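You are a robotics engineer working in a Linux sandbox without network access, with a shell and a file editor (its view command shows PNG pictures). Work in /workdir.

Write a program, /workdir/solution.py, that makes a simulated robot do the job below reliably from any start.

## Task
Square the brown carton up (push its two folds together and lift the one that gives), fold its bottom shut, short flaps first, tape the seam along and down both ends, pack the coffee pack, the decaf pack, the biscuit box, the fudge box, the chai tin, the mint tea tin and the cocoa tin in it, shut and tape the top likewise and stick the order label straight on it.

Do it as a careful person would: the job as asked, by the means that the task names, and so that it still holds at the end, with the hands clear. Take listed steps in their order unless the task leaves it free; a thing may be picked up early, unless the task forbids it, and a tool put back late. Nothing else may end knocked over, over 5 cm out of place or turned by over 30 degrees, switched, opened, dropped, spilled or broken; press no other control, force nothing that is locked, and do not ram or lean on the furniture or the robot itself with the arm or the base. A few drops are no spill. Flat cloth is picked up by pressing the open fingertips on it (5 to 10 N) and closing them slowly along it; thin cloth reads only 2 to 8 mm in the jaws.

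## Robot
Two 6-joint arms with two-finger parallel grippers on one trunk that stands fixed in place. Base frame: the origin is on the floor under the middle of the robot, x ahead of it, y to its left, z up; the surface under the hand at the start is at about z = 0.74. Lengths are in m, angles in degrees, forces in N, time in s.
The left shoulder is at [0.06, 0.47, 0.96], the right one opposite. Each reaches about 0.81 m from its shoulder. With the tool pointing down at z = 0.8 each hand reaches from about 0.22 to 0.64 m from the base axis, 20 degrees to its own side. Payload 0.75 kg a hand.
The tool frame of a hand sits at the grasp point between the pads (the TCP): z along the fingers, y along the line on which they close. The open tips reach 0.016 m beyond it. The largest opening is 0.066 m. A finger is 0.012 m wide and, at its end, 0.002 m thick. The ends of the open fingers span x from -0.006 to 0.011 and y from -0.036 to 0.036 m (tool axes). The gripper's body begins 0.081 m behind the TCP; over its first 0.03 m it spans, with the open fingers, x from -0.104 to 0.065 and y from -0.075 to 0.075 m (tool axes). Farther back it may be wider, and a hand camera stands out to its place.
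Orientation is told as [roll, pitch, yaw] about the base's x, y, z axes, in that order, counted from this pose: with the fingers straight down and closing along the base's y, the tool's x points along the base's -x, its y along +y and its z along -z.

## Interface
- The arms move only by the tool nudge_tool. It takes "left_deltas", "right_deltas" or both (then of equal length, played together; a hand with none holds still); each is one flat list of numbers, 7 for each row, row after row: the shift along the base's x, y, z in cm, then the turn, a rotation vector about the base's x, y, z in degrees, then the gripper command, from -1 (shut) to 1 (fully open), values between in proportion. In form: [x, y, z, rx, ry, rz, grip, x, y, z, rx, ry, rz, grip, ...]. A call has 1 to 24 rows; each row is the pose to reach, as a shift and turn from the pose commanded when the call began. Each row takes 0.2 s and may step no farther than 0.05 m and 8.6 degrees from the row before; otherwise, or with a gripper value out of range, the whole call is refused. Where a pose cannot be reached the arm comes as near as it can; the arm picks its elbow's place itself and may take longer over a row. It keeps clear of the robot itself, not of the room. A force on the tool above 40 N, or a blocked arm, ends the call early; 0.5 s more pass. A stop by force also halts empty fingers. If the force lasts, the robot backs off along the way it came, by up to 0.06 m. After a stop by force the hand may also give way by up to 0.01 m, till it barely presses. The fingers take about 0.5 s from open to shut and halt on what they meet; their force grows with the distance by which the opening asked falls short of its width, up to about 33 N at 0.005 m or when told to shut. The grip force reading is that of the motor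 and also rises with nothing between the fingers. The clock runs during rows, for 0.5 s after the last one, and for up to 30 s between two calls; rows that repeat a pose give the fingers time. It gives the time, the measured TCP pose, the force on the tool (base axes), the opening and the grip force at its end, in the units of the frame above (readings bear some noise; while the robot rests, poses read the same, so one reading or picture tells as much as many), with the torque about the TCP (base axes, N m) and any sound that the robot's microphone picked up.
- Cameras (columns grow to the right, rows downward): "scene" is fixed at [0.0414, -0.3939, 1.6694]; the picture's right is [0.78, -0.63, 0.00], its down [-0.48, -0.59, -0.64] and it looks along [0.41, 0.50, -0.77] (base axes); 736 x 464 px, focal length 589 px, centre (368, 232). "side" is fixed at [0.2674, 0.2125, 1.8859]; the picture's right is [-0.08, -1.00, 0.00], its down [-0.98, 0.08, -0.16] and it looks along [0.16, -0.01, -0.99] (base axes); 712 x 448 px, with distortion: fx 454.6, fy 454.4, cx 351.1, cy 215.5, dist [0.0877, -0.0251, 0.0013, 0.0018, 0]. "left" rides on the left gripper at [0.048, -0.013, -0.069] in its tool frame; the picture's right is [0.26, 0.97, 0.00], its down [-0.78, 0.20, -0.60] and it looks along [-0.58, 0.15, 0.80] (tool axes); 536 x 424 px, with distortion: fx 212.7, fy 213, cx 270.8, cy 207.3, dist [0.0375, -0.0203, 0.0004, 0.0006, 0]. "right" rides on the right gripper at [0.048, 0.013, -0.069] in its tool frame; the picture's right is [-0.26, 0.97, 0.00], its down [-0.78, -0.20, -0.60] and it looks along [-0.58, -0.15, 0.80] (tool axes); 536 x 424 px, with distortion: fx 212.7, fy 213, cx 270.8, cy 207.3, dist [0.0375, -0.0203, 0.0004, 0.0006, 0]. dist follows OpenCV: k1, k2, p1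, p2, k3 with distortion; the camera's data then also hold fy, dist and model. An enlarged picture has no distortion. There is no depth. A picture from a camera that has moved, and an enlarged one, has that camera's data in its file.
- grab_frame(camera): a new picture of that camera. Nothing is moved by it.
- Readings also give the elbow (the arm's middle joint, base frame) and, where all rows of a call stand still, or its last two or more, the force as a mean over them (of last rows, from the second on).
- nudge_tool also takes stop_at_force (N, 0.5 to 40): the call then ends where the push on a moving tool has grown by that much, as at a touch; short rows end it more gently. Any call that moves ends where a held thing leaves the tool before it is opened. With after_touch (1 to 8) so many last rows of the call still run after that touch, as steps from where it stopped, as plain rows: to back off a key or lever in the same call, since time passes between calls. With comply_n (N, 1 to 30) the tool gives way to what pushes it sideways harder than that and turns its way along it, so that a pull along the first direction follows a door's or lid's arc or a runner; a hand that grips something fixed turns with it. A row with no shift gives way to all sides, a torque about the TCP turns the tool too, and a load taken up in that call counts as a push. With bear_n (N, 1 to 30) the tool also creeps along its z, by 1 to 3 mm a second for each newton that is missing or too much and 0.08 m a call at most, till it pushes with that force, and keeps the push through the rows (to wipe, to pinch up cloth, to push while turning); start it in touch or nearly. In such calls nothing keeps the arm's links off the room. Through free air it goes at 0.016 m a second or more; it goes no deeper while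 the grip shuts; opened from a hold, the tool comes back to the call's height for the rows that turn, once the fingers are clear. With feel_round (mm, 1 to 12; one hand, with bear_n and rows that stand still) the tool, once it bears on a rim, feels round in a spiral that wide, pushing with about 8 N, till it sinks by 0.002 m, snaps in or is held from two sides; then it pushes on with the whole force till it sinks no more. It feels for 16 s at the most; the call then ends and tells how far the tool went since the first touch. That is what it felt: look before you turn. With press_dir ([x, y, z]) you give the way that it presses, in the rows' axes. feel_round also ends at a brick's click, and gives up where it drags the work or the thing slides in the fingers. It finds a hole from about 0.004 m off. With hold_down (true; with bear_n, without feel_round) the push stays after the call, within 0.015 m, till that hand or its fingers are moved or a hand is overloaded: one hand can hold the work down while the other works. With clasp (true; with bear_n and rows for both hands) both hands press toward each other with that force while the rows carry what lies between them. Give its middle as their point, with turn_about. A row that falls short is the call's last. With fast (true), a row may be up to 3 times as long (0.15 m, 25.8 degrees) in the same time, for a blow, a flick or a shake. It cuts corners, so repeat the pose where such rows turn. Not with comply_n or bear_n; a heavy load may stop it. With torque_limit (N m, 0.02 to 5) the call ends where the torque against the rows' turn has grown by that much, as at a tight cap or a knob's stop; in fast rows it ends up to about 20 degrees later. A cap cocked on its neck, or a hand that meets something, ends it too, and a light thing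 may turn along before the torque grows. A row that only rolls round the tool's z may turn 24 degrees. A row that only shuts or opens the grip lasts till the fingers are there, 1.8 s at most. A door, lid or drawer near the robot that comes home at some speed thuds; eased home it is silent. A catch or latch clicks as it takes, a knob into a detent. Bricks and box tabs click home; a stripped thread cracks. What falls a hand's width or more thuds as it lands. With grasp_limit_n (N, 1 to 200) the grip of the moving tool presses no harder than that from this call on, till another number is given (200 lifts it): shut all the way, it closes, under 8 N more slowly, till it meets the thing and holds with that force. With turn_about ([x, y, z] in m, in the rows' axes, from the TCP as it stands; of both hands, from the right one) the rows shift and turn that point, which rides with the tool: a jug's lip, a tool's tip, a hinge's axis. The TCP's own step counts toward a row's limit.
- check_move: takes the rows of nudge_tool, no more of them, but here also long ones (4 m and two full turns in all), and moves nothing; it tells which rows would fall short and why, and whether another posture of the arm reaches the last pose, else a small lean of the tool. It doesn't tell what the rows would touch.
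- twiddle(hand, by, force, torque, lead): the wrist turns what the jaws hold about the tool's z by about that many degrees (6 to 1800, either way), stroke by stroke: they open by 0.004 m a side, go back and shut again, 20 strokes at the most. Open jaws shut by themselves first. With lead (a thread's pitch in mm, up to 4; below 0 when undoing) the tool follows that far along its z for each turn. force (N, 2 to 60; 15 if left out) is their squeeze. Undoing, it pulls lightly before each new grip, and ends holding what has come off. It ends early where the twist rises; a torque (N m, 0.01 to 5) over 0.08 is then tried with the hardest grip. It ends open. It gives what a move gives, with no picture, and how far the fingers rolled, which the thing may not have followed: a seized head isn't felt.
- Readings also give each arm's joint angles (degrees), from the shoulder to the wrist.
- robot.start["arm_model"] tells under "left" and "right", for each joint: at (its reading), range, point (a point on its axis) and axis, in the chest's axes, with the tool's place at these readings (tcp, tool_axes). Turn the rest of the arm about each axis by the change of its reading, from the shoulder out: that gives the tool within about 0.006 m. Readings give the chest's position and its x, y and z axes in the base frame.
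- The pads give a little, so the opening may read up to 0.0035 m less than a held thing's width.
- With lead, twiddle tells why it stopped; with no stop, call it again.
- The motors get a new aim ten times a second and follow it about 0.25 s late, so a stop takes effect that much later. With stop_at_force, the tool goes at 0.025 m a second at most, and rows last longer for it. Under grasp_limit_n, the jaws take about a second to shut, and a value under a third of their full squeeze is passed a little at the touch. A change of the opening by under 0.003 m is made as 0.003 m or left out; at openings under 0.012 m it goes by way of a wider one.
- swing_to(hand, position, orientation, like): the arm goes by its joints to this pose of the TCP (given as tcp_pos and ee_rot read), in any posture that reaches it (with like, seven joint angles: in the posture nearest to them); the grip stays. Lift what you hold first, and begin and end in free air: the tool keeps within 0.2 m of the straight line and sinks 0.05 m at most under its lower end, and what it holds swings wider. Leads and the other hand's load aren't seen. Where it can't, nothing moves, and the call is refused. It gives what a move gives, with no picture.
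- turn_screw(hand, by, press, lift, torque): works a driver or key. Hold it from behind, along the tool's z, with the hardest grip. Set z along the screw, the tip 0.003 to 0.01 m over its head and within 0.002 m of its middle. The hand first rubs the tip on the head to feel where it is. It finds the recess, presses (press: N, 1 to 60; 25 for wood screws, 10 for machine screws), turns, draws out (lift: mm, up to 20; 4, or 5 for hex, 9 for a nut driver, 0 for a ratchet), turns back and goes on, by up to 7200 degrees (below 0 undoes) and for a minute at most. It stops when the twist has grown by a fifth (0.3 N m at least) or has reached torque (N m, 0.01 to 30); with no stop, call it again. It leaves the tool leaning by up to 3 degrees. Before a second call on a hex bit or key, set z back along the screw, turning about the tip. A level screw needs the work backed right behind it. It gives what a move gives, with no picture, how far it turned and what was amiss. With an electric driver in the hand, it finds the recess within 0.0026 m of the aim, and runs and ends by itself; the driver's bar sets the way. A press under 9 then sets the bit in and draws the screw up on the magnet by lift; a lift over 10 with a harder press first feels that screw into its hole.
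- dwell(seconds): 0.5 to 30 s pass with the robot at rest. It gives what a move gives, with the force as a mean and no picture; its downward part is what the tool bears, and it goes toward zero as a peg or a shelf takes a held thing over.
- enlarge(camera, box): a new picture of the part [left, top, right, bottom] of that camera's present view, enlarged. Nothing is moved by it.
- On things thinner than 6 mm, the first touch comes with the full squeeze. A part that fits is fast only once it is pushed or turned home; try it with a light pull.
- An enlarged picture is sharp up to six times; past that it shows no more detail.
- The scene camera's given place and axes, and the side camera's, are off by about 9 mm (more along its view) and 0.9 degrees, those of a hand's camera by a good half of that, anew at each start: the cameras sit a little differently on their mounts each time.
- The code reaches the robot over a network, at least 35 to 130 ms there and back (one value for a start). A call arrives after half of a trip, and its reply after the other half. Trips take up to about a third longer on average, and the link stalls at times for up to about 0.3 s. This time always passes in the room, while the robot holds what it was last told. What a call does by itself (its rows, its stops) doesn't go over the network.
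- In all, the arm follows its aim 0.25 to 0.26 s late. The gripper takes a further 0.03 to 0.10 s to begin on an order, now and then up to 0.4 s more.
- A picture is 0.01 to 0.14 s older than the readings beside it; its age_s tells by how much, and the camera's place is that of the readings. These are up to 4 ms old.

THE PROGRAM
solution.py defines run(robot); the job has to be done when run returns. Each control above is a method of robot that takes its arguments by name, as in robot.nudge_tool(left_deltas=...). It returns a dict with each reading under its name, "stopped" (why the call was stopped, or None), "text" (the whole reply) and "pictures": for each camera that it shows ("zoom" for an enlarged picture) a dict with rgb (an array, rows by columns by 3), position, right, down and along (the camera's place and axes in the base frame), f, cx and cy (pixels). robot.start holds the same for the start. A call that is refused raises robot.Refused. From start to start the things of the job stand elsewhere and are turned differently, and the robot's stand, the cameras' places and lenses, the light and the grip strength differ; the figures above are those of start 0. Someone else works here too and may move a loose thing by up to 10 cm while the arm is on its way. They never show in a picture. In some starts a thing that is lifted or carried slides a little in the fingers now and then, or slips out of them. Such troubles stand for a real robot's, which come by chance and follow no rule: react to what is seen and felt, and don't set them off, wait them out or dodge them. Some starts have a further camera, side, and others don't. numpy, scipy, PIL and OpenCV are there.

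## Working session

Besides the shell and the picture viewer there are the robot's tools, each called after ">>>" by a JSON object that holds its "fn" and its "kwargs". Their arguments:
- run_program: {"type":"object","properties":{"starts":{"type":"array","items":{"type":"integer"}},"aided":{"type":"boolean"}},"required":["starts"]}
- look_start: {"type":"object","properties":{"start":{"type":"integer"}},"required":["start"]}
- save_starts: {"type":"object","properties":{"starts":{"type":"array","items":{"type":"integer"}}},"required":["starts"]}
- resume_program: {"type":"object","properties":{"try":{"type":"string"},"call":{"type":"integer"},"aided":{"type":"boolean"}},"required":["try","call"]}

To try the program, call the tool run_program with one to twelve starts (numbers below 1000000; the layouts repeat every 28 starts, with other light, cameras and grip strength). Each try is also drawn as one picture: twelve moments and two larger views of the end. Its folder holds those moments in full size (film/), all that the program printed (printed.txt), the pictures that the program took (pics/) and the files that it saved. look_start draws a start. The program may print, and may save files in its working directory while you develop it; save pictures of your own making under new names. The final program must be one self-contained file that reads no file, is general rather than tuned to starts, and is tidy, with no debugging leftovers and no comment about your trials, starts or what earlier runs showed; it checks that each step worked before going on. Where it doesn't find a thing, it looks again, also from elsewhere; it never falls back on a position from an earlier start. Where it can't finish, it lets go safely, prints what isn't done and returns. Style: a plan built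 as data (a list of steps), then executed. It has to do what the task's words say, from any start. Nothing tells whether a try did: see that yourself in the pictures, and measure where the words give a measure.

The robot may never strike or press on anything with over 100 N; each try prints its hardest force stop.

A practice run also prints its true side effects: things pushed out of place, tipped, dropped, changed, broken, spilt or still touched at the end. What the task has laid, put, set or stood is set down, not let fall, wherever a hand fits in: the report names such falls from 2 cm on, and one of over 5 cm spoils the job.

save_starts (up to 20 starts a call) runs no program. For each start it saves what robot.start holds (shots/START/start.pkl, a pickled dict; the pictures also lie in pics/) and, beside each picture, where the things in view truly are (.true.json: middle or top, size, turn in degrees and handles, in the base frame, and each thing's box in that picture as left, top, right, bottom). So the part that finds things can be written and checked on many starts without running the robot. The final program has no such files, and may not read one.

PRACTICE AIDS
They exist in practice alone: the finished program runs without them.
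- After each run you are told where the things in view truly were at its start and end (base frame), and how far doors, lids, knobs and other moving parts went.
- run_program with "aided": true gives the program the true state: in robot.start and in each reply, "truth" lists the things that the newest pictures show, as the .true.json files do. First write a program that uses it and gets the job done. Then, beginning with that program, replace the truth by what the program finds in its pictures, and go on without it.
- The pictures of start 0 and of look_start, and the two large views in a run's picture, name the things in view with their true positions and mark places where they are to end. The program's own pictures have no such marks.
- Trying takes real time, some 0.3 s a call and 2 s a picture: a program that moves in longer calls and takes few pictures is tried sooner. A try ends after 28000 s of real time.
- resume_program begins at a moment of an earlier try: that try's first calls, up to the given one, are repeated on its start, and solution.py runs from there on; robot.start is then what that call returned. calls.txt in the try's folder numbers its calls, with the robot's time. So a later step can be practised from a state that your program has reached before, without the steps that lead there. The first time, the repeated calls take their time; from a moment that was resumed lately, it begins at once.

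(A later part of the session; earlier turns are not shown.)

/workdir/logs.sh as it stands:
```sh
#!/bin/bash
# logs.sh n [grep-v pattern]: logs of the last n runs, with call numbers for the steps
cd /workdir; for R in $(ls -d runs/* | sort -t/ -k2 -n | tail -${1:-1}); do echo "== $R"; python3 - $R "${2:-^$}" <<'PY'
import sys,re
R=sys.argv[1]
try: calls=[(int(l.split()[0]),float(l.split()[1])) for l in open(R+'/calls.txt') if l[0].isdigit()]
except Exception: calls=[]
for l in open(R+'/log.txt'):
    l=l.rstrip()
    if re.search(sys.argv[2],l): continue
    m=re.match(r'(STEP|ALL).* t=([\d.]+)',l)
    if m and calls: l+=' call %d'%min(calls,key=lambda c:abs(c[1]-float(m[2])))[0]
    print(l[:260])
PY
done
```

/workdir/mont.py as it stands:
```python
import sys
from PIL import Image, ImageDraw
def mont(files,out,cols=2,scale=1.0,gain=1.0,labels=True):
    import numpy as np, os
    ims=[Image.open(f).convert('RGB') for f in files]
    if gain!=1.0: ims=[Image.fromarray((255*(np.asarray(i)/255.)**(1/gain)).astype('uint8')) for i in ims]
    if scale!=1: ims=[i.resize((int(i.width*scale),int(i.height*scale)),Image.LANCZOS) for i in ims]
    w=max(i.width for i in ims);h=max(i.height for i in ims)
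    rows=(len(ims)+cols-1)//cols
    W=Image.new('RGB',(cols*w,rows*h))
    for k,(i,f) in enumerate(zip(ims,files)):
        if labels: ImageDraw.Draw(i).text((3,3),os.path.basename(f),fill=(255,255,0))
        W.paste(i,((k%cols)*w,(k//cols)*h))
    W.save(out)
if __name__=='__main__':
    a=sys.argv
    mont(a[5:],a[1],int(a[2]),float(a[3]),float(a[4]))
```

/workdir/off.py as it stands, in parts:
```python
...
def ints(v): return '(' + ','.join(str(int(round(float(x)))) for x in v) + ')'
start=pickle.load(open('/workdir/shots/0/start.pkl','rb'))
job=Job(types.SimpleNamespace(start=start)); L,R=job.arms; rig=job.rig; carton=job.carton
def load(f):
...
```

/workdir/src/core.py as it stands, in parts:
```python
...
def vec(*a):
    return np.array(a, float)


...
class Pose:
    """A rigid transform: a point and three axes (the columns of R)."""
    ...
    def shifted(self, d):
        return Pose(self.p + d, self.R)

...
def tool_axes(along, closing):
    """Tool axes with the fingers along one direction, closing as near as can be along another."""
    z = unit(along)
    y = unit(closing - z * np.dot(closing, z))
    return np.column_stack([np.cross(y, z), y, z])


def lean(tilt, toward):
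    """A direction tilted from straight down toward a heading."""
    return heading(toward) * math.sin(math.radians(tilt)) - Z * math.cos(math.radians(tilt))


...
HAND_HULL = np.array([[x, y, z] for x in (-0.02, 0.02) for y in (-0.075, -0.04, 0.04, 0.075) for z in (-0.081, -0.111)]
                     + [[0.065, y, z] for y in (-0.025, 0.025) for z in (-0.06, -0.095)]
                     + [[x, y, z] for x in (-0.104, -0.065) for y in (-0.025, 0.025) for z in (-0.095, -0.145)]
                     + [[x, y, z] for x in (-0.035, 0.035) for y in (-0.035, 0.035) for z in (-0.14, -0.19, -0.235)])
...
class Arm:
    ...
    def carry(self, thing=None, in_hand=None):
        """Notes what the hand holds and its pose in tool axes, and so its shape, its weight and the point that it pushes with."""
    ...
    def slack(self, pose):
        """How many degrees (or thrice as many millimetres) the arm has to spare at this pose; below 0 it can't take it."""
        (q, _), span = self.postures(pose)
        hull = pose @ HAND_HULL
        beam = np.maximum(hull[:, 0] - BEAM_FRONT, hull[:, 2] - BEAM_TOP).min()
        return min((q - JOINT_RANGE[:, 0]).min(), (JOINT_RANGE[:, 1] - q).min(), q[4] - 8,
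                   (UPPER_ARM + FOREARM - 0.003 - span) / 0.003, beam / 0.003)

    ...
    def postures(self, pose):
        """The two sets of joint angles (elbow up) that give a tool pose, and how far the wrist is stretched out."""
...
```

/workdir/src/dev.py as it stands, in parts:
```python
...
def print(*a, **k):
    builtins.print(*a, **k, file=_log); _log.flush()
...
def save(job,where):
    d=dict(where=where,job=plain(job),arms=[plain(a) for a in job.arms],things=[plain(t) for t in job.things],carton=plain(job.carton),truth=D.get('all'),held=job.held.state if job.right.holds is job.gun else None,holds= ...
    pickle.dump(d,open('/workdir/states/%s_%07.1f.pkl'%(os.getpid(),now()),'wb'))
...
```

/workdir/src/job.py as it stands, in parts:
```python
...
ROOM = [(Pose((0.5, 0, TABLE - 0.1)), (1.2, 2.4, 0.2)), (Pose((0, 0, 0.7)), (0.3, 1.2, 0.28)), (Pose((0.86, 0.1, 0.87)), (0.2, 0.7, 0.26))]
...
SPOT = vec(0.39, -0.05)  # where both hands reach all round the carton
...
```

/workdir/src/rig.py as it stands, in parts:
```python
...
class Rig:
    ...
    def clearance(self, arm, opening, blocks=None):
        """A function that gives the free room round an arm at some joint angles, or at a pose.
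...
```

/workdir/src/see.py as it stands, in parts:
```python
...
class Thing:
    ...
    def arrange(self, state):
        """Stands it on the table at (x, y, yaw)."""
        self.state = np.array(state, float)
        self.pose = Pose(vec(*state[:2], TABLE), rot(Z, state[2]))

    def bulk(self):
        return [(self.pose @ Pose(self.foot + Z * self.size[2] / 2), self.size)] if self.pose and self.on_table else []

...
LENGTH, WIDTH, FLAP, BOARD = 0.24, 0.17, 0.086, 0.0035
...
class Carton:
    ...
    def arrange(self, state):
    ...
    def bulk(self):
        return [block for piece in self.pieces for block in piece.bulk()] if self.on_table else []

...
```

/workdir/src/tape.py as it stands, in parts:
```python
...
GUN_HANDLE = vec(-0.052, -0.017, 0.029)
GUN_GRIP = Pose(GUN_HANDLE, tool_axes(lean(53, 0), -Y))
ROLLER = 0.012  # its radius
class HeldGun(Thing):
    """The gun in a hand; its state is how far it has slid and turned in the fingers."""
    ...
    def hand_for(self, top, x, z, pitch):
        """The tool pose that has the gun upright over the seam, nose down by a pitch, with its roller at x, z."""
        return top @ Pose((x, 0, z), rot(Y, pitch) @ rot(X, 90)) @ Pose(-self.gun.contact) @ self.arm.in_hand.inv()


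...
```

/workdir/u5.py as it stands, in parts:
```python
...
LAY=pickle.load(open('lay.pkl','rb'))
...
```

>>> {"fn": "run_program", "kwargs": {"starts": [0,1,2,3], "aided": true}}

```text
start 0: the program ran to its end; ended at 307 s after 187 calls; force stops 5, the hardest at 50 N; side effects: tp gun is still touched; picture: runs/124_start0/film.png
truly, at the start (base frame, m): brown carton middle [0.45, 0.115, 0.742], turned -90.0 degrees; coffee pack middle [0.34, 0.4, 0.757], turned 113.0 degrees; brown carton inside top [0.405, 0.115, 0.828], turned -90.0 degrees; decaf pack middle [0.501, 0.296, 0.757], turned -92.0 degrees; biscuit box middle [0.618, 0.315, 0.755], turned -50.0 degrees; fudge box middle [0.638, 0.139, 0.754], turned 56.0 degrees; chai tin middle [0.518, 0.513, 0.758], turned -165.0 degrees; mint tea tin middle [0.341, 0.506, 0.758], turned -32.0 degrees; cocoa tin middle [0.457, 0.405, 0.758], turned -176.0 degrees; order label middle [0.695, -0.27, 0.815], turned -90.0 degrees; brown carton back bottom flap middle [0.356, -0.055, 0.752], turned to 0.0 degrees (shut 90.0, open 0.0); brown carton front bottom flap middle [0.356, 0.115, 0.742], turned to 0.0 degrees (shut 90.0, open 0.0); brown carton left bottom flap middle [0.36, 0.15, 0.749], turned to 0.0 degrees (shut 90.0, open 0.0); brown carton back wall middle [0.45, -0.055, 0.752], turned to 178.0 degrees (shut 90.0, open 0.0); brown carton left wall middle [0.45, 0.15, 0.749], turned to 2.0 degrees (shut 90.0, open 0.0); brown carton right wall middle [0.45, -0.09, 0.745], turned to 2.0 degrees (shut 90.0, open 0.0)
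truly, at the end (base frame, m): brown carton middle [0.432, 0.03, 0.876], turned 162.0 degrees; coffee pack middle [0.34, 0.4, 0.757], turned 113.0 degrees; brown carton inside top [0.405, -0.052, 0.921], turned 162.0 degrees; decaf pack middle [0.504, 0.315, 0.757], turned -92.0 degrees; biscuit box middle [0.618, 0.315, 0.755], turned -50.0 degrees; fudge box middle [0.638, 0.139, 0.754], turned 56.0 degrees; chai tin middle [0.518, 0.513, 0.758], turned -165.0 degrees; mint tea tin middle [0.341, 0.506, 0.758], turned -32.0 degrees; cocoa tin middle [0.457, 0.405, 0.758], turned -176.0 degrees; order label middle [0.695, -0.27, 0.815], turned -90.0 degrees; red tape gun middle [0.461, -0.327, 0.77], turned 9.0 degrees; brown carton back top flap middle [0.372, -0.133, 0.783], turned to 0.7 degrees (shut 90.0, open 0.0); brown carton back wall middle [0.372, -0.133, 0.876], turned to 92.3 degrees (shut 90.0, open 0.0); brown carton left top flap middle [0.518, -0.089, 0.787], turned to 0.2 degrees (shut 90.0, open 0.0); brown carton left wall middle [0.518, -0.089, 0.876], turned to 87.7 degrees (shut 90.0, open 0.0); brown carton back bottom flap middle [0.386, -0.092, 0.927], turned to 90.3 degrees (shut 90.0, open 0.0)
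truly, parts that move: brown carton back bottom flap turns from 90 (shut) to 0 (open) degrees: 0 at the start, -1.5 to 90.3 on the way, 90.3 at the end; brown carton front bottom flap turns from 90 (shut) to 0 (open) degrees: 0 at the start, -1.5 to 90.4 on the way, 90.4 at the end; brown carton left bottom flap turns from 90 (shut) to 0 (open) degrees: 0 at the start, -0.8 to 154.8 on the way, 93.6 at the end; brown carton back wall turns from 90 (shut) to 0 (open) degrees: 178 at the start, 45 to 178 on the way, 92.3 at the end; brown carton left wall turns from 90 (shut) to 0 (open) degrees: 2 at the start, 2 to 135 on the way, 87.7 at the end; brown carton right wall turns from 90 (shut) to 0 (open) degrees: 2 at the start, 2 to 135 on the way, 87.7 at the end; brown carton back top flap turns from 90 (shut) to 0 (open) degrees: 0 at the start, 0 to 0.7 on the way, 0.7 at the end; brown carton front top flap turns from 90 (shut) to 0 (open) degrees: 0 at the start, 0 to 0 on the way, 0 at the end

start 1: the program ran to its end; ended at 243 s after 139 calls; force stops 0; side effects: tp carton back bottom is still touched; tp carton front bottom is still touched; picture: runs/124_start1/film.png
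truly, at the start (base frame, m): brown carton middle [0.408, 0.033, 0.742], turned -78.0 degrees; coffee pack middle [0.328, 0.335, 0.757], turned 0.0 degrees; brown carton inside top [0.365, 0.023, 0.828], turned -78.0 degrees; decaf pack middle [0.347, 0.465, 0.757], turned 122.0 degrees; biscuit box middle [0.499, 0.283, 0.755], turned 96.0 degrees; fudge box middle [0.666, 0.375, 0.754], turned 103.0 degrees; chai tin middle [0.64, 0.279, 0.758], turned -71.0 degrees; mint tea tin middle [0.449, 0.468, 0.758], turned 162.0 degrees; cocoa tin middle [0.361, 0.208, 0.758], turned -166.0 degrees; order label middle [0.73, -0.256, 0.815], turned -62.0 degrees; brown carton front bottom flap middle [0.316, 0.013, 0.742], turned to 0.0 degrees (shut 90.0, open 0.0); brown carton back bottom flap middle [0.352, -0.153, 0.752], turned to 0.0 degrees (shut 90.0, open 0.0); brown carton left bottom flap middle [0.313, 0.048, 0.749], turned to 0.0 degrees (shut 90.0, open 0.0); brown carton back wall middle [0.443, -0.133, 0.752], turned to 178.0 degrees (shut 90.0, open 0.0); brown carton left wall middle [0.401, 0.067, 0.749], turned to 2.0 degrees (shut 90.0, open 0.0); brown carton front top flap middle [0.5, 0.052, 0.742], turned to 0.0 degrees (shut 90.0, open 0.0)
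truly, at the end (base frame, m): brown carton middle [0.409, 0.049, 0.876], turned 162.0 degrees; coffee pack middle [0.328, 0.335, 0.757], turned 0.0 degrees; brown carton inside top [0.382, -0.033, 0.921], turned 162.0 degrees; decaf pack middle [0.347, 0.465, 0.757], turned 122.0 degrees; biscuit box middle [0.499, 0.283, 0.755], turned 96.0 degrees; fudge box middle [0.666, 0.375, 0.754], turned 103.0 degrees; chai tin middle [0.64, 0.279, 0.758], turned -71.0 degrees; mint tea tin middle [0.449, 0.468, 0.758], turned 162.0 degrees; cocoa tin middle [0.361, 0.211, 0.758], turned -168.0 degrees; order label middle [0.73, -0.256, 0.815], turned -62.0 degrees; brown carton right bottom flap middle [0.303, -0.009, 0.922], turned to 91.6 degrees (shut 90.0, open 0.0); brown carton front bottom flap middle [0.395, 0.008, 0.927], turned to 90.4 degrees (shut 90.0, open 0.0); brown carton back bottom flap middle [0.362, -0.073, 0.927], turned to 90.2 degrees (shut 90.0, open 0.0); brown carton right wall middle [0.263, 0.006, 0.876], turned to 87.8 degrees (shut 90.0, open 0.0); red tape gun middle [0.464, -0.376, 0.769], turned 10.0 degrees; brown carton back wall middle [0.348, -0.114, 0.876], turned to 92.2 degrees (shut 90.0, open 0.0)
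truly, parts that move: brown carton front bottom flap turns from 90 (shut) to 0 (open) degrees: 0 at the start, -1 to 90.4 on the way, 90.4 at the end; brown carton back bottom flap turns from 90 (shut) to 0 (open) degrees: 0 at the start, -1.1 to 90.4 on the way, 90.2 at the end; brown carton left bottom flap turns from 90 (shut) to 0 (open) degrees: 0 at the start, 0 to 154.5 on the way, 93.5 at the end; brown carton back wall turns from 90 (shut) to 0 (open) degrees: 178 at the start, 45 to 178 on the way, 92.2 at the end; brown carton left wall turns from 90 (shut) to 0 (open) degrees: 2 at the start, 2 to 135 on the way, 87.7 at the end; brown carton front top flap turns from 90 (shut) to 0 (open) degrees: 0 at the start, 0 to 0 on the way, 0 at the end; brown carton back top flap turns from 90 (shut) to 0 (open) degrees: 0 at the start, 0 to 0.1 on the way, 0.1 at the end; brown carton left top flap turns from 90 (shut) to 0 (open) degrees: 0 at the start, 0 to 0 on the way, 0 at the end

start 2: the program ran to its end; ended at 182 s after 112 calls; force stops 1, the hardest at 40 N; side effects: none; picture: runs/124_start2/film.png
truly, at the start (base frame, m): brown carton middle [0.438, -0.018, 0.742], turned -89.0 degrees; coffee pack middle [0.412, 0.181, 0.757], turned 102.0 degrees; brown carton inside top [0.394, -0.018, 0.828], turned -89.0 degrees; decaf pack middle [0.637, 0.222, 0.757], turned 70.0 degrees; biscuit box middle [0.528, 0.225, 0.755], turned -124.0 degrees; fudge box middle [0.63, 0.378, 0.754], turned -68.0 degrees; chai tin middle [0.314, 0.175, 0.758], turned 170.0 degrees; mint tea tin middle [0.36, 0.369, 0.758], turned 5.0 degrees; cocoa tin middle [0.479, 0.333, 0.758], turned -6.0 degrees; order label middle [0.686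, -0.296, 0.815], turned -106.0 degrees; brown carton left bottom flap middle [0.348, 0.017, 0.749], turned to 0.0 degrees (shut 90.0, open 0.0); brown carton front bottom flap middle [0.344, -0.019, 0.742], turned to 0.0 degrees (shut 90.0, open 0.0); brown carton left wall middle [0.438, 0.018, 0.749], turned to 2.0 degrees (shut 90.0, open 0.0); brown carton back bottom flap middle [0.346, -0.188, 0.752], turned to 0.0 degrees (shut 90.0, open 0.0); brown carton back wall middle [0.44, -0.187, 0.752], turned to 178.0 degrees (shut 90.0, open 0.0); brown carton left top flap middle [0.528, 0.019, 0.749], turned to 0.0 degrees (shut 90.0, open 0.0)
truly, at the end (base frame, m): brown carton middle [0.43, -0.171, 0.876], turned 25.0 degrees; coffee pack middle [0.414, 0.189, 0.757], turned 101.0 degrees; brown carton inside top [0.393, -0.093, 0.921], turned 25.0 degrees; decaf pack middle [0.637, 0.222, 0.757], turned 70.0 degrees; biscuit box middle [0.528, 0.225, 0.755], turned -124.0 degrees; fudge box middle [0.63, 0.378, 0.754], turned -68.0 degrees; chai tin middle [0.314, 0.175, 0.758], turned 170.0 degrees; mint tea tin middle [0.36, 0.369, 0.758], turned 5.0 degrees; cocoa tin middle [0.479, 0.333, 0.758], turned -6.0 degrees; order label middle [0.686, -0.296, 0.815], turned -106.0 degrees; brown carton back bottom flap middle [0.426, 0.002, 0.97], turned to -1.2 degrees (shut 90.0, open 0.0); brown carton front bottom flap middle [0.43, -0.171, 0.97], turned to 0.5 degrees (shut 90.0, open 0.0); brown carton left bottom flap middle [0.316, -0.136, 0.966], turned to -1.5 degrees (shut 90.0, open 0.0); brown carton back wall middle [0.426, 0.002, 0.876], turned to 114.7 degrees (shut 90.0, open 0.0); brown carton right bottom flap middle [0.538, -0.034, 0.966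], turned to 1.0 degrees (shut 90.0, open 0.0); brown carton right wall middle [0.538, -0.034, 0.876], turned to 65.3 degrees (shut 90.0, open 0.0)
truly, parts that move: brown carton left bottom flap turns from 90 (shut) to 0 (open) degrees: 0 at the start, -2.2 to 8.5 on the way, -1.5 at the end; brown carton front bottom flap turns from 90 (shut) to 0 (open) degrees: 0 at the start, -6.3 to 0.9 on the way, 0.5 at the end; brown carton left wall turns from 90 (shut) to 0 (open) degrees: 2 at the start, 2 to 135 on the way, 65.3 at the end; brown carton back bottom flap turns from 90 (shut) to 0 (open) degrees: 0 at the start, -1.2 to 1.6 on the way, -1.2 at the end; brown carton back wall turns from 90 (shut) to 0 (open) degrees: 178 at the start, 45 to 178 on the way, 114.7 at the end; brown carton left top flap turns from 90 (shut) to 0 (open) degrees: 0 at the start, 0 to 1 on the way, 1 at the end; brown carton front top flap turns from 90 (shut) to 0 (open) degrees: 0 at the start, -6.4 to 0 on the way, -6.4 at the end; brown carton back top flap turns from 90 (shut) to 0 (open) degrees: 0 at the start, 0 to 0 on the way, 0 at the end

start 3: the program ran to its end; ended at 165 s after 101 calls; force stops 0; side effects: none; picture: runs/124_start3/film.png
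truly, at the start (base frame, m): brown carton middle [0.382, -0.042, 0.742], turned -93.0 degrees; coffee pack middle [0.33, 0.193, 0.757], turned 96.0 degrees; brown carton inside top [0.338, -0.04, 0.828], turned -93.0 degrees; decaf pack middle [0.42, 0.185, 0.757], turned 114.0 degrees; biscuit box middle [0.516, 0.173, 0.755], turned -90.0 degrees; fudge box middle [0.572, 0.002, 0.754], turned -92.0 degrees; chai tin middle [0.589, 0.359, 0.758], turned 19.0 degrees; mint tea tin middle [0.331, 0.407, 0.758], turned -38.0 degrees; cocoa tin middle [0.508, 0.296, 0.758], turned 43.0 degrees; order label middle [0.7, -0.373, 0.815], turned -84.0 degrees; brown carton left wall middle [0.384, -0.007, 0.749], turned to 2.0 degrees (shut 90.0, open 0.0); brown carton front bottom flap middle [0.288, -0.038, 0.742], turned to 0.0 degrees (shut 90.0, open 0.0); brown carton left bottom flap middle [0.294, -0.003, 0.749], turned to 0.0 degrees (shut 90.0, open 0.0); brown carton back wall middle [0.374, -0.212, 0.752], turned to 178.0 degrees (shut 90.0, open 0.0); brown carton back bottom flap middle [0.28, -0.208, 0.752], turned to 0.0 degrees (shut 90.0, open 0.0); brown carton left top flap middle [0.474, -0.012, 0.749], turned to 0.0 degrees (shut 90.0, open 0.0)
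truly, at the end (base frame, m): brown carton middle [0.366, 0.21, 0.793], turned -87.0 degrees; coffee pack middle [0.33, 0.193, 0.757], turned 96.0 degrees; brown carton inside top [0.321, 0.186, 0.876], turned -87.0 degrees; decaf pack middle [0.431, 0.229, 0.757], turned 116.0 degrees; biscuit box middle [0.516, 0.173, 0.755], turned -90.0 degrees; fudge box middle [0.587, -0.225, 0.754], turned -119.0 degrees; chai tin middle [0.589, 0.359, 0.758], turned 19.0 degrees; mint tea tin middle [0.331, 0.407, 0.758], turned -38.0 degrees; cocoa tin middle [0.508, 0.296, 0.758], turned 43.0 degrees; order label middle [0.7, -0.373, 0.815], turned -84.0 degrees; brown carton left bottom flap middle [0.274, 0.237, 0.815], turned to 0.2 degrees (shut 90.0, open 0.0); brown carton left wall middle [0.364, 0.241, 0.816], turned to 7.4 degrees (shut 90.0, open 0.0); brown carton front bottom flap middle [0.272, 0.205, 0.792], turned to -0.2 degrees (shut 90.0, open 0.0); brown carton left top flap middle [0.454, 0.246, 0.818], turned to -0.5 degrees (shut 90.0, open 0.0); brown carton front top flap middle [0.46, 0.215, 0.795], turned to 1.1 degrees (shut 90.0, open 0.0); brown carton back bottom flap middle [0.281, 0.036, 0.775], turned to -0.7 degrees (shut 90.0, open 0.0)
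truly, parts that move: brown carton left wall turns from 90 (shut) to 0 (open) degrees: 2 at the start, 2 to 34.1 on the way, 7.4 at the end; brown carton front bottom flap turns from 90 (shut) to 0 (open) degrees: 0 at the start, -0.2 to 0 on the way, -0.2 at the end; brown carton left bottom flap turns from 90 (shut) to 0 (open) degrees: 0 at the start, 0 to 0.2 on the way, 0.2 at the end; brown carton back wall turns from 90 (shut) to 0 (open) degrees: 178 at the start, 145.9 to 178 on the way, 172.6 at the end; brown carton back bottom flap turns from 90 (shut) to 0 (open) degrees: 0 at the start, -0.7 to 0 on the way, -0.7 at the end; brown carton left top flap turns from 90 (shut) to 0 (open) degrees: 0 at the start, -0.5 to 0 on the way, -0.5 at the end; brown carton front top flap turns from 90 (shut) to 0 (open) degrees: 0 at the start, 0 to 1.1 on the way, 1.1 at the end; brown carton back top flap turns from 90 (shut) to 0 (open) degrees: 0 at the start, 0 to 0.3 on the way, 0.3 at the end
```

```bash
cd /workdir; ./logs.sh 4 'confirm True|watch|pick_out True|check t=|set down|STEP \d+\.[01] (watch|shift)|lifted'
```

```text
== runs/124_start0
STEP 0.0 survey  t=0.0 call 1
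    tape(-6,-1,0) orde(-7,-2,-90) coff(-6,1,0) deca(-6,1,0) bisc(-6,1,0) fudg(-6,0,0) chai(-6,2,1) mint(-6,1,0) coco(-6,2,1) est (442,31,747) y-0 sh2 U(0,0,0,0) | err(-8,1,0) -0.1 up(10,0,0) phi2
STEP 1.0 make_room  t=30.9 call 22
STEP 2.0 square  t=30.9 call 22
STEP 3.0 stand_up  t=88.7 call 41
STEP 4.1 fold_short 150 t=124.9 call 64
STEP 5.1 fold_long  t=165.4 call 87
STEP 5.2 take_gun  t=183.8 call 98
STEP 5.3 tape 0.07 t=195.6 call 107
  >> t=244.4 heard: snap
STEP 5.4 put_gun  t=249.5 call 147
  >> t=260.9 stopped in row 3 (right hand): the force on the tool passed its limit at 50 N (the readings are from after the stop); the commanded pose is now the measured one
   FAILED t=260.9 | l p(423,81,1025) e(0,0,0) r0.0 F(0,0,0) o65.9 | r p(403,-355,771) e(0,0,0) r0.0 F(2,0,4) o21.8
    est (398,-51,877) y-18 sh93 U(89,89,90,91) | err(-4,0,1) 0.2 up(0,0,-10) phi88 bB=90 fB=90 lB=94 rB=92
shut and tape the bottom: stopped in row 3 (right hand): the force on the tool passed its limit at 50 N (the readings are from after the stop); the commanded pose is now the measured one
  >> t=273.1 stopped in row 3 (right hand): the force on the tool passed its limit at 46 N (the readings are from after the stop); the commanded pose is now the measured one
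shut and tape the bottom: stopped in row 3 (right hand): the force on the tool passed its limit at 46 N (the readings are from after the stop); the commanded pose is now the measured one
  >> t=284.4 stopped in row 3 (right hand): the force on the tool passed its limit at 50 N (the readings are from after the stop); the commanded pose is now the measured one
shut and tape the bottom: stopped in row 3 (right hand): the force on the tool passed its limit at 50 N (the readings are from after the stop); the commanded pose is now the measured one
  >> t=296.3 stopped in row 3 (right hand): the force on the tool passed its limit at 49 N (the readings are from after the stop); the commanded pose is now the measured one
shut and tape the bottom: stopped in row 3 (right hand): the force on the tool passed its limit at 49 N (the readings are from after the stop); the commanded pose is now the measured one
NOT DONE shut and tape the bottom
  >> t=306.9 stopped in row 3 (right hand): the force on the tool passed its limit at 40 N (the readings are from after the stop); the commanded pose is now the measured one
Traceback (most recent call last):
  File "solution.py", line 2122, in run
    if i>=first[0] and not do_stage(job,name,[own(j,s) for j,s in enumerate(steps)],own(len(steps),check,True)): print('NOT DONE',name); job.let_go(); break
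                                                                                                                                         ~~~~~~~~~~^^
  File "solution.py", line 1880, in let_go
    self.put_gun()
    ~~~~~~~~~~~~^^
  File "solution.py", line 1492, in put_gun
    self.set_down(right, over(0.0), 0.052)
    ~~~~~~~~~~~~~^^^^^^^^^^^^^^^^^^^^^^^^^
  File "solution.py", line 2008, in g
    r=f(self,*a,**k)
  File "solution.py", line 1149, in set_down
    self.rig.push(arm, pose, speed=speed, hold=1)
    ~~~~~~~~~~~~~^^^^^^^^^^^^^^^^^^^^^^^^^^^^^^^^
  File "solution.py", line 860, in push
    self.move(arm, *poses, speed=speed, touching=[arm], **options)
    ~~~~~~~~~^^^^^^^^^^^^^^^^^^^^^^^^^^^^^^^^^^^^^^^^^^^^^^^^^^^^^
  File "solution.py", line 856, in move
    self.follow({arm: poses}, grips={} if grip is None else {arm: grip}, loads={} if load is None else {arm: load}, **options)
    ~~~~~~~~~~~^^^^^^^^^^^^^^^^^^^^^^^^^^^^^^^^^^^^^^^^^^^^^^^^^^^^^^^^^^^^^^^^^^^^^^^^^^^^^^^^^^^^^^^^^^^^^^^^^^^^^^^^^^^^^^^
  File "solution.py", line 853, in follow
    self.play(rows, **options)
    ~~~~~~~~~^^^^^^^^^^^^^^^^^
  File "solution.py", line 829, in play
    self.take(self.robot.nudge_tool(**args))
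    ~~~~~~~~~^^^^^^^^^^^^^^^^^^^^^^^^^^^^^^^
  File "solution.py", line 2048, in _take2
    _take(self, reply)
    ~~~~~^^^^^^^^^^^^^
  File "solution.py", line 800, in take
    raise Failed(stopped)
<run_path>.Failed: stopped in row 3 (right hand): the force on the tool passed its limit at 40 N (the readings are from after the stop); the commanded pose is now the measured one

== runs/124_start1
STEP 0.0 survey  t=0.0 call 1
    tape(0,2,0) orde(-1,1,-90) coff(0,1,0) deca(0,2,0) bisc(0,2,-1) fudg(1,2,0) chai(1,2,-1) mint(2,2,1) coco(0,2,0) est (425,-48,747) y11 sh2 U(0,0,0,0) | err(-1,2,0) -0.5 up(10,2,0) phi2
STEP 1.0 make_room  t=29.6 call 22
STEP 2.0 square  t=29.6 call 22
STEP 3.0 stand_up  t=84.9 call 40
STEP 4.1 fold_short 150 t=101.8 call 50
STEP 5.1 fold_long  t=145.0 call 76
STEP 5.2 take_gun  t=161.6 call 86
  >> t=168.2 right hand out of reach, approached as far as the arm can: row 1 (row 1: joint 4 at its end (1 is at the shoulder); short by 0.007 m and 2.0 degrees)
   FAILED t=168.2 | l p(343,-17,942) e(0,0,0) r0.0 F(5,-4,12) o65.9 | r p(411,-399,857) e(0,0,0) r0.0 F(-2,1,3) o65.9
    est (395,-50,877) y-18 sh93 U(88,89,90,91) | err(0,0,1) -0.7 up(0,0,-10) phi88 bB=90 fB=90 rB=92
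shut and tape the bottom: a pose was out of reach
   recovered t=179
STEP 5.5 check false t=180.7 call 99
STEP 5.1 fold_long  t=180.7 call 99
STEP 5.2 take_gun  t=199.7 call 111
  >> t=205.2 right hand out of reach, approached as far as the arm can: row 23 (row 23: joint 4 at its end (1 is at the shoulder); short by 0.026 m and 6.0 degrees)
   FAILED t=205.2 | l p(327,-2,942) e(0,0,0) r0.0 F(4,-3,13) o65.6 | r p(430,-408,876) e(0,0,0) r0.0 F(1,2,3) o65.9
    est (382,-36,877) y-18 sh92 U(87,88,88,91) | err(0,0,1) -0.8 up(0,0,-10) phi88 bB=90 fB=90 rB=92
shut and tape the bottom: a pose was out of reach
   recovered t=216
STEP 5.5 check false t=217.7 call 123
STEP 5.1 fold_long  t=217.7 call 123
STEP 5.2 take_gun  t=236.9 call 135
  >> t=242.6 right hand out of reach, approached as far as the arm can: row 24 (row 24: joint 4 at its end (1 is at the shoulder); short by 0.017 m and 4.0 degrees)
   FAILED t=242.6 | l p(322,5,942) e(0,0,0) r0.0 F(3,-4,12) o65.9 | r p(423,-405,871) e(0,0,0) r0.0 F(1,1,2) o65.9
    est (378,-32,877) y-20 sh92 U(87,88,89,92) | err(-1,0,1) -1.8 up(0,0,-10) phi88 bB=90 fB=90 rB=92
quit: a pose was out of reach
== runs/124_start2
STEP 0.0 survey  t=0.0 call 1
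    tape(-2,0,0) orde(-2,0,-90) coff(-4,0,0) deca(-4,1,0) bisc(-4,1,1) fudg(-5,2,0) chai(-5,0,1) mint(-5,0,-1) coco(-5,1,0) est (435,-102,747) y1 sh2 U(0,0,0,0) | err(-4,1,0) 0.0 up(10,0,0) phi2
STEP 1.0 make_room  t=29.6 call 22
STEP 2.0 square  t=29.6 call 22
STEP 3.0 stand_up  t=87.8 call 42
STEP 4.1 fold_short 150 t=120.3 call 64
  >> t=129.9 stopped in row 14 (right hand): the force on the tool passed its limit at 40 N (the readings are from after the stop); the commanded pose is now the measured one
   FAILED t=129.9 | l p(445,44,949) e(0,0,0) r0.0 F(1,-2,5) o0.0 | r p(434,-133,936) e(0,0,0) r0.0 F(0,0,4) o0.0
    est (387,-48,877) y90 sh100 U(3,1,2,1) | err(-89,1,1) -53.8 up(0,0,-10) phi31 fB=-6 lB=8
fold the bottom's short flaps: stopped in row 14 (right hand): the force on the tool passed its limit at 40 N (the readings are from after the stop); the commanded pose is now the measured one
   recovered t=144
STEP 4.2 check false t=144.4 call 82
   FAILED t=171.0 | l p(308,209,1098) e(0,1,3) r1.4 F(4,-1,2) o66.0 | r p(299,-285,1122) e(-1,0,4) r1.3 F(4,0,3) o66.0
    est (426,-86,877) y204 sh114 U(-3,6,3,-2) | err(-1,-1,1) -0.9 up(0,0,-10) phi65
fold the bottom's short flaps: there is no way to move the carton
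   recovered t=181
STEP 4.2 check false t=181.0 call 108
   FAILED t=181.0 | l p(409,173,1066) e(-3,-2,-3) r0.8 F(-6,4,-1) o66.0 | r p(417,-308,1112) e(3,1,-3) r1.0 F(-6,0,-2) o66.0
    est (425,-86,877) y206 sh115 U(-2,4,2,2) | err(-3,-1,1) 0.6 up(0,0,-10) phi65
quit: there is no way to move the carton
== runs/124_start3
STEP 0.0 survey  t=0.0 call 1
    tape(1,2,1) orde(4,1,90) coff(0,1,0) deca(1,1,0) bisc(1,1,0) fudg(1,0,1) chai(1,1,-1) mint(0,1,1) coco(1,1,1) est (379,-126,747) y-3 sh2 U(0,0,0,0) | err(1,1,0) -0.1 up(10,-1,0) phi2
STEP 1.0 make_room  t=30.3 call 22
   turn fudge box (573,2,-91)
   turned t=74 (596,-1,68)
STEP 1.1 check false t=74.0 call 37
   FAILED t=74.0 | l p(552,65,823) e(0,0,-8) r0.3 F(8,-7,-2) o0.0 | r p(530,-74,933) e(-1,-3,-1) r2.5 F(-8,-7,0) o66.1
    est (379,-126,747) y-3 sh2 U(0,0,0,0) | err(1,1,-1) -0.1 up(10,-1,0) phi2
make room for the carton: it didn't work
   recovered t=84
STEP 1.1 check false t=83.8 call 45
STEP 1.0 make_room  t=83.8 call 45
   spare place fudge box (590,-225,60)
STEP 2.0 square  t=109.9 call 66
   FAILED t=109.9 | l p(373,112,1098) e(-1,2,3) r0.6 F(2,-2,0) o66.1 | r p(552,-295,841) e(3,1,0) r0.4 F(7,3,-4) o66.1
    est (379,-126,747) y-3 sh2 U(0,0,0,0) | err(2,1,0) -0.1 up(10,0,0) phi2
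square the carton up: there is no way to reach the carton's fold
   recovered t=118
STEP 2.1 check false t=118.2 call 73
STEP 2.0 square  t=118.2 call 73
   FAILED t=163.3 | l p(298,216,1095) e(-1,0,6) r1.1 F(6,-2,2) o65.8 | r p(286,-316,1078) e(-5,1,2) r1.4 F(4,1,2) o66.1
    est (383,-47,829) y-2 sh88 U(0,0,0,0) | err(13,-172,44) -5.5 up(10,1,0) phi7
quit: the carton isn't as it should be
```

```bash
cd /workdir; grep -A12 "STEP 5.2" runs/124_start0/log.txt | cut -c1-200; sed -n '/STEP 2.0/,/FAILED/p' runs/124_start2/log.txt | cut -c1-200; sed -n '/STEP 2.0/,$p' runs/124_start3/log.txt | cut -c1-200; cat > u10.py <<'EOF'
from off import *
print(start['arm_model']['right']['range'])
job.gun.arrange([0.464,-0.376,10])
for up in (0.09,0.05,0.03,0):
    P=(job.gun.pose@GUN_GRIP).shifted(up*Z); print(ints(R.postures(P)[0][0]),ints(R.postures(P)[0][1]),round(R.slack(P)))
EOF
python3 u10.py
```

```text
STEP 5.2 take_gun  t=183.8
   confirm True q0.95 tape(-6,0,1)
   confirm True q0.90 tape(-6,0,1)
   check t=196 q0.78 gun (1,0,1) [-0.2  2.6  0.9] err (-6,-3,0) yaw 1.0 tilt 0.6
STEP 5.3 tape 0.07 t=195.6
   check t=205 q0.83 gun (4,-1,3) [-0.4  2.5  0.7] err (-4,-5,0) yaw 1.0 tilt -0.2
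   check t=214 q0.77 gun (6,-2,3) [0.2 2.7 1.6] err (-4,-5,0) yaw 0.8 tilt 0.4
   check t=237 q0.71 gun (5,-3,2) [-0.1  3.   1.2] err (-5,-5,1) yaw 0.7 tilt 0.4
  >> t=244.4 heard: snap
STEP 5.4 put_gun  t=249.5
   check t=258 q0.76 gun (3,0,0) [-0.3  3.2 -0.7] err (-6,-3,0) yaw 1.3 tilt 0.2
  >> t=260.9 stopped in row 3 (right hand): the force on the tool passed its limit at 50 N (the readings are from after the stop); the commanded pose is now the measured one
   FAILED t=260.9 | l p(423,81,1025) e(0,0,0) r0.0 F(0,0,0) o65.9 | r p(403,-355,771) e(0,0,0) r0.0 F(2,0,4) o21.8
STEP 2.0 square  t=29.6
   watch t=88 m0.98 q0.82 n2 est (435,-35,829) y-0 sh92 U(0,0,0,0) | err(-4,0,0) 0.4 up(10,0,0) phi92 
STEP 3.0 stand_up  t=87.8
   watch t=105 m0.98 q0.93 n2 est (410,-12,877) y104 sh99 U(4,0,4,1) | err(-4,0,1) -0.0 up(0,0,-10) phi80 
STEP 4.0 shift 90 t=105.4
   watch t=120 m0.99 q0.97 n2 est (387,-48,877) y90 sh100 U(3,1,2,1) | err(-3,1,1) 0.2 up(0,0,-10) phi81 
STEP 4.1 fold_short 150 t=120.3
  >> t=129.9 stopped in row 14 (right hand): the force on the tool passed its limit at 40 N (the readings are from after the stop); the commanded pose is now the measured one
   FAILED t=129.9 | l p(445,44,949) e(0,0,0) r0.0 F(1,-2,5) o0.0 | r p(434,-133,936) e(0,0,0) r0.0 F(0,0,4) o0.0
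STEP 2.0 square  t=109.9
   FAILED t=109.9 | l p(373,112,1098) e(-1,2,3) r0.6 F(2,-2,0) o66.1 | r p(552,-295,841) e(3,1,0) r0.4 F(7,3,-4) o66.1
    est (379,-126,747) y-3 sh2 U(0,0,0,0) | err(2,1,0) -0.1 up(10,0,0) phi2 
square the carton up: there is no way to reach the carton's fold
   watch t=118 m0.98 q0.93 n2 est (380,-129,744) y-2 sh-0 U(0,0,0,0) | err(2,-1,-3) 0.5 up(10,0,0) phi2 
   recovered t=118
STEP 2.1 check false t=118.2
STEP 2.0 square  t=118.2
   FAILED t=163.3 | l p(298,216,1095) e(-1,0,6) r1.1 F(6,-2,2) o65.8 | r p(286,-316,1078) e(-5,1,2) r1.4 F(4,1,2) o66.1
    est (383,-47,829) y-2 sh88 U(0,0,0,0) | err(13,-172,44) -5.5 up(10,1,0) phi7 
quit: the carton isn't as it should be
[[-175.0, 175.0], [-104.0, 70.0], [0.0, 0.0], [2.0, 178.0], [-175.0, 175.0], [-105.0, 126.0], [-175.0, 175.0]]
(12,4,152,-177,30,-1) (12,4,152,3,-30,179) -2
(12,16,152,-178,41,-1) (12,16,152,2,-41,179) -3
(12,22,151,-178,46,0) (12,22,151,2,-46,180) -3
(12,30,150,-178,53,0) (12,30,150,2,-53,180) -3
```

```bash
cd /workdir; cat u5.py; cat > u10.py <<'EOF'
from off import *
lay=pickle.load(open('lay.pkl','rb'))
print(type(lay), list(lay[0].keys()) if hasattr(lay[0],'keys') else lay[0])
for s in range(14):
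    g=lay[s]['red tape gun']; g=[*g['centre'][:2],g['yaw']] if isinstance(g,dict) else g
    job.gun.arrange(g)
    print(s,ints(np.array(g)*vec(1000,1000,1)),*[ints(R.postures((job.gun.pose@GUN_GRIP).shifted(up*Z))[0][0]) for up in (0.09,0)])
R.carry(); held=HeldGun(job.gun,R); wall=LENGTH/2+BOARD+ROLLER
pts=[(wall+0.03,0,72),(wall+0.02,-0.07,76),(0.112,0.022,60),(0,0.014,47),(-0.116,0.018,34),(-wall,-0.055,35),(-wall,-0.055,66),(-wall-0.03,0.04,50)]
carton.lying=False
for low in (0,90):
    carton.arrange(np.r_[SPOT,-18,90,np.full(4,low),np.full(4,90)])
    print(*[ints(R.postures(held.hand_for(carton.top,*p))[0][0]) for p in pts])
EOF
python3 u10.py
```

```text
from off import *
LAY=pickle.load(open('lay.pkl','rb'))
def setup(s):
    D=LAY[s]
    for t in job.things:
        tr=next((v for k,v in D.items() if k.endswith(t.name)),None)
        if tr: t.arrange([*tr['centre'][:2],tr['yaw']+(90 if t is job.label else 0)])
    c=D['brown carton']; F=Pose(c['centre'],rot(Z,c['yaw']+90)); g=F@vec(0.01,-0.44,0); job.gun.arrange([g[0],g[1],10+c['yaw']+90])
    carton.lying=False; carton.arrange(np.r_[SPOT,-55,90,[90]*4,[0]*4]); return c
def park():
    for arm in job.arms:
        target=carton.pose.p+0.02*Z; P=rig.vantage(arm,target,[vec(target[0]-0.04,target[1]+0.3*arm.side,1.14)]); arm.joints=arm.postures(P)[0][0]; arm.pose=arm.aim=P
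if __name__=='__main__':
  setup(0); park(); print(L.pose.p,R.pose.p)
  for s in range(14):
    setup(s); out=[]; t0=time.time(); done=[]
    for item in job.goods.values():
        bl=job.obstacles(item,*done); p=job.plan_packing(item,carton.top,bl); done.append(item)
        if p: out.append(p[0].name[0]); continue
        best=lambda b: max(job.picks(item,ANYHOW,b),key=lambda p:p[0],default=None)
        f=best(bl); g=f or best(ROOM+carton.bulk()); h=g or best(ROOM)
        out.append('%s%s:%s'%(item.name[:4],ints(1000*item.state[:2]),('F%s%.0f'%(f[1].name[0],f[0]) if f else 'blocked' if g else 'early%s%.0f'%(h[1].name[0],h[0]) if h else 'NONE')))
    print(s,*out,'gap %.0f'%(1000*min(i.gap(SPOT) for i in job.goods.values())),'%.1fs'%(time.time()-t0))
<class 'dict'> ['brown carton', 'coffee pack', 'brown carton inside', 'decaf pack', 'biscuit box', 'fudge box', 'chai tin', 'mint tea tin', 'cocoa tin', 'order label', 'brown carton back bottom flap', 'brown carton front bottom flap', 'brown carton left bottom flap', 'brown carton back wall', 'brown carton left wall', 'brown carton right wall']Traceback (most recent call last):
  File "/workdir/u10.py", line 5, in <module>
    g=lay[s]['red tape gun']; g=[*g['centre'][:2],g['yaw']] if isinstance(g,dict) else g
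      ~~~~~~^^^^^^^^^^^^^^^^
KeyError: 'red tape gun'
```

```bash
cd /workdir; cat > u10.py <<'EOF'
from off import *
G={}
for f in sorted(glob.glob('runs/*/*.pkl')):
    s=int(f.split('/')[1].split('start')[1])
    if s in G: continue
    try: d=pickle.load(open(f,'rb'))
    except Exception: continue
    T=d.get('truth') if isinstance(d,dict) else None
    if isinstance(T,dict) and 'red tape gun' in T: g=T['red tape gun']; G[s]=[*g['centre'][:2],g['yaw']]
for s in sorted(G):
    g=G[s]; job.gun.arrange(g)
    print(s,ints(np.array(g)*vec(1000,1000,1)),*[ints(R.postures((job.gun.pose@GUN_GRIP).shifted(up*Z))[0][0]) for up in (0.09,0)])
R.carry(); held=HeldGun(job.gun,R); wall=LENGTH/2+BOARD+ROLLER
pts=[(wall+0.03,0,72),(wall+0.02,-0.07,76),(0.112,0.022,60),(0,0.014,47),(-0.116,0.018,34),(-wall,-0.055,35),(-wall,-0.055,66),(-wall-0.03,0.04,50)]
carton.lying=False
for low in (0,90):
    carton.arrange(np.r_[SPOT,-18,90,np.full(4,low),np.full(4,90)])
    print(*[ints(R.postures(held.hand_for(carton.top,*p))[0][0]) for p in pts])
from u5 import LAY
for s in range(14): c=LAY[s]['brown carton']; print(s,ints(vec(*c['centre'][:2],0)*1000+Z*(c['yaw']+90)),end=' ')
EOF
python3 u10.py
```

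```text
0 (464,-326,10) (25,6,149,-156,29,-12) (25,30,147,-165,50,-1)
1 (464,-376,10) (12,4,152,-177,30,-1) (12,30,150,-178,53,0)
2 (414,-426,10) (-4,-2,163,161,34,8) (-4,32,160,168,64,-3)
3 (414,-476,10) (-22,-1,161,136,37,18) (-22,31,158,151,61,-5)
6 (514,-476,10) (-13,11,141,139,29,23) (-13,31,139,153,45,5)
8 (414,-376,10) (15,-2,162,-172,33,-3) (15,32,159,-175,63,1)
(36,24,54,10,63,-43) (35,24,66,15,53,-47) (51,10,75,-12,50,-28) (77,5,91,-49,52,10) (100,16,86,-66,72,27) (102,21,91,-68,69,38) (82,6,93,-33,50,16) (98,13,74,-49,74,17)
(36,22,72,12,46,-47) (35,26,79,19,39,-53) (51,11,90,-16,35,-22) (77,8,103,-60,43,26) (100,21,95,-71,67,41) (102,29,97,-73,65,52) (82,10,103,-43,38,29) (98,14,88,-54,64,31)
0 (450,115,0) 1 (408,33,12) 2 (438,-18,1) 3 (382,-42,-3) 4 (400,-85,0) 5 (404,20,22) 6 (500,-35,0) 7 (432,75,4) 8 (364,62,3) 9 (413,19,-1) 10 (450,115,0) 11 (450,-85,0) 12 (404,-45,3) 13 (450,15,0) 
```

```bash
cd /workdir; cat > u10.py <<'EOF'
from off import *
import off
wall=LENGTH/2+BOARD+ROLLER
pts=[(wall+0.03,0,72),(wall+0.02,-0.07,76),(wall,-0.07,76),(0.112,0.022,60),(0.04,0.014,51),(0,0.014,47),(-0.116,0.018,34),(-wall,-0.014,30),(-wall,-0.055,35),(-wall,-0.055,66),(-wall-0.03,0.04,50)]
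carton.lying=False
for l in (45,49,53):
  off.GUN_GRIP=Pose(GUN_HANDLE, tool_axes(lean(l, 0), -Y))
  held=HeldGun(job.gun,R); print('lean',l,'hull',round(1000*(off.GUN_GRIP@HAND_HULL)[:,2].min()))
  for low in (0,90):
    carton.arrange(np.r_[SPOT,-18,90,np.full(4,low),np.full(4,90)])
    room=rig.clearance(R,0.022,ROOM+carton.bulk())
    P=[held.hand_for(carton.top,*p) for p in pts]
    print('  ',ints([R.slack(p) for p in P]),ints([1000*room(p) for p in P]))
EOF
python3 u10.py; python3 mont.py v/a.png 3 0.6 1.3 runs/124_start2/s0129.png runs/124_start3/s0163.png runs/124_start3/s0074.png
```

```text
lean 45 hull 23
   (20,28,32,31,28,33,49,49,42,31,37) (128,107,106,133,135,135,131,129,129,134,133)
   (29,24,22,15,17,25,37,21,13,20,47) (127,107,106,133,134,134,125,77,56,133,132)
lean 49 hull 13
   (16,25,29,33,34,39,45,46,43,37,33) (127,107,106,133,135,134,131,128,128,133,132)
   (30,27,25,21,23,30,37,22,14,25,47) (127,107,106,132,134,133,127,79,59,133,131)
lean 53 hull 3
   (13,22,25,29,40,44,40,42,43,42,28) (125,106,105,132,134,134,130,126,127,133,131)
   (27,31,29,27,29,35,38,22,15,30,43) (126,106,105,132,133,133,127,81,61,132,131)
```

View /workdir/v/a.png

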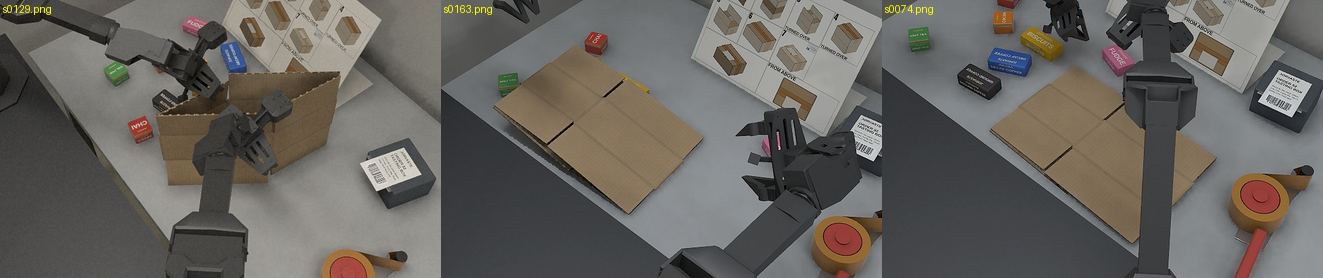

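```bash
cd /workdir; grep -r "^GUN_GRIP" old | cut -c1-160; ls runs/124_start3/*.pkl runs/124_start2/*.pkl | xargs -n1 basename | tr '\n' ' '; ./logs.sh 2 '^$' | grep -E "STEP|watch|==" | cut -c1-150; python3 - <<'EOF'
from PIL import Image
im=Image.open('/workdir/runs/124_start3/film.png').crop((0,0,1280,600)); im.save('/workdir/v/a.png')
EOF
```

```text
old/src_0830/tape.py:GUN_GRIP = Pose(GUN_HANDLE, tool_axes(lean(45, 0), -Y))
old/src_0930/tape.py:GUN_GRIP = Pose(GUN_HANDLE, tool_axes(lean(53, 0), -Y))
v0055_confirm.pkl v0087_watch.pkl v0092_confirm.pkl v0105_watch.pkl v0110_confirm.pkl v0120_watch.pkl v0124_confirm.pkl v0129_fail.pkl v0144_watch.pkl v0150_confirm.pkl v0171_fail.pkl v0171_watch.pkl v0181_fail.pkl v0181_watch.pkl v0060_confirm.pkl v0062_confirm.pkl v0074_fail.pkl v0074_pick.pkl v0083_watch.pkl v0092_confirm.pkl v0094_confirm.pkl v0109_fail.pkl v0118_watch.pkl v0122_confirm.pkl v0163_fail.pkl == runs/124_start2
STEP 0.0 survey  t=0.0 call 1
STEP 1.0 make_room  t=29.6 call 22
STEP 2.0 square  t=29.6 call 22
   watch t=88 m0.98 q0.82 n2 est (435,-35,829) y-0 sh92 U(0,0,0,0) | err(-4,0,0) 0.4 up(10,0,0) phi92
STEP 3.0 stand_up  t=87.8 call 42
   watch t=105 m0.98 q0.93 n2 est (410,-12,877) y104 sh99 U(4,0,4,1) | err(-4,0,1) -0.0 up(0,0,-10) phi80
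STEP 4.0 shift 90 t=105.4 call 53
   watch t=120 m0.99 q0.97 n2 est (387,-48,877) y90 sh100 U(3,1,2,1) | err(-3,1,1) 0.2 up(0,0,-10) phi81
STEP 4.1 fold_short 150 t=120.3 call 64
   watch t=144 m0.97 q0.66 n4 est (492,-88,877) y21 sh56 U(5,-2,7,-4) | err(-4,0,1) 45.0 up(0,0,-10) phi53
STEP 4.2 check false t=144.4 call 82
STEP 4.0 shift 90 t=144.4 call 82
   watch t=171 m0.98 q0.86 n4 est (426,-86,877) y204 sh114 U(-3,6,3,-2) | err(-1,-1,1) -0.9 up(0,0,-10) phi65
   watch t=181 m0.99 q0.91 n2 est (425,-86,877) y206 sh115 U(-2,4,2,2) | err(-3,-1,1) 0.6 up(0,0,-10) phi65
STEP 4.2 check false t=181.0 call 108
STEP 4.0 shift 90 t=181.0 call 108
== runs/124_start3
STEP 0.0 survey  t=0.0 call 1
STEP 1.0 make_room  t=30.3 call 22
STEP 1.1 check false t=74.0 call 37
   watch t=84 m0.97 q0.98 n2 est (379,-126,747) y-3 sh2 U(0,0,0,0) | err(1,1,0) -0.0 up(10,0,0) phi2
STEP 1.1 check false t=83.8 call 45
STEP 1.0 make_room  t=83.8 call 45
STEP 2.0 square  t=109.9 call 66
   watch t=118 m0.98 q0.93 n2 est (380,-129,744) y-2 sh-0 U(0,0,0,0) | err(2,-1,-3) 0.5 up(10,0,0) phi2
STEP 2.1 check false t=118.2 call 73
STEP 2.0 square  t=118.2 call 73
```

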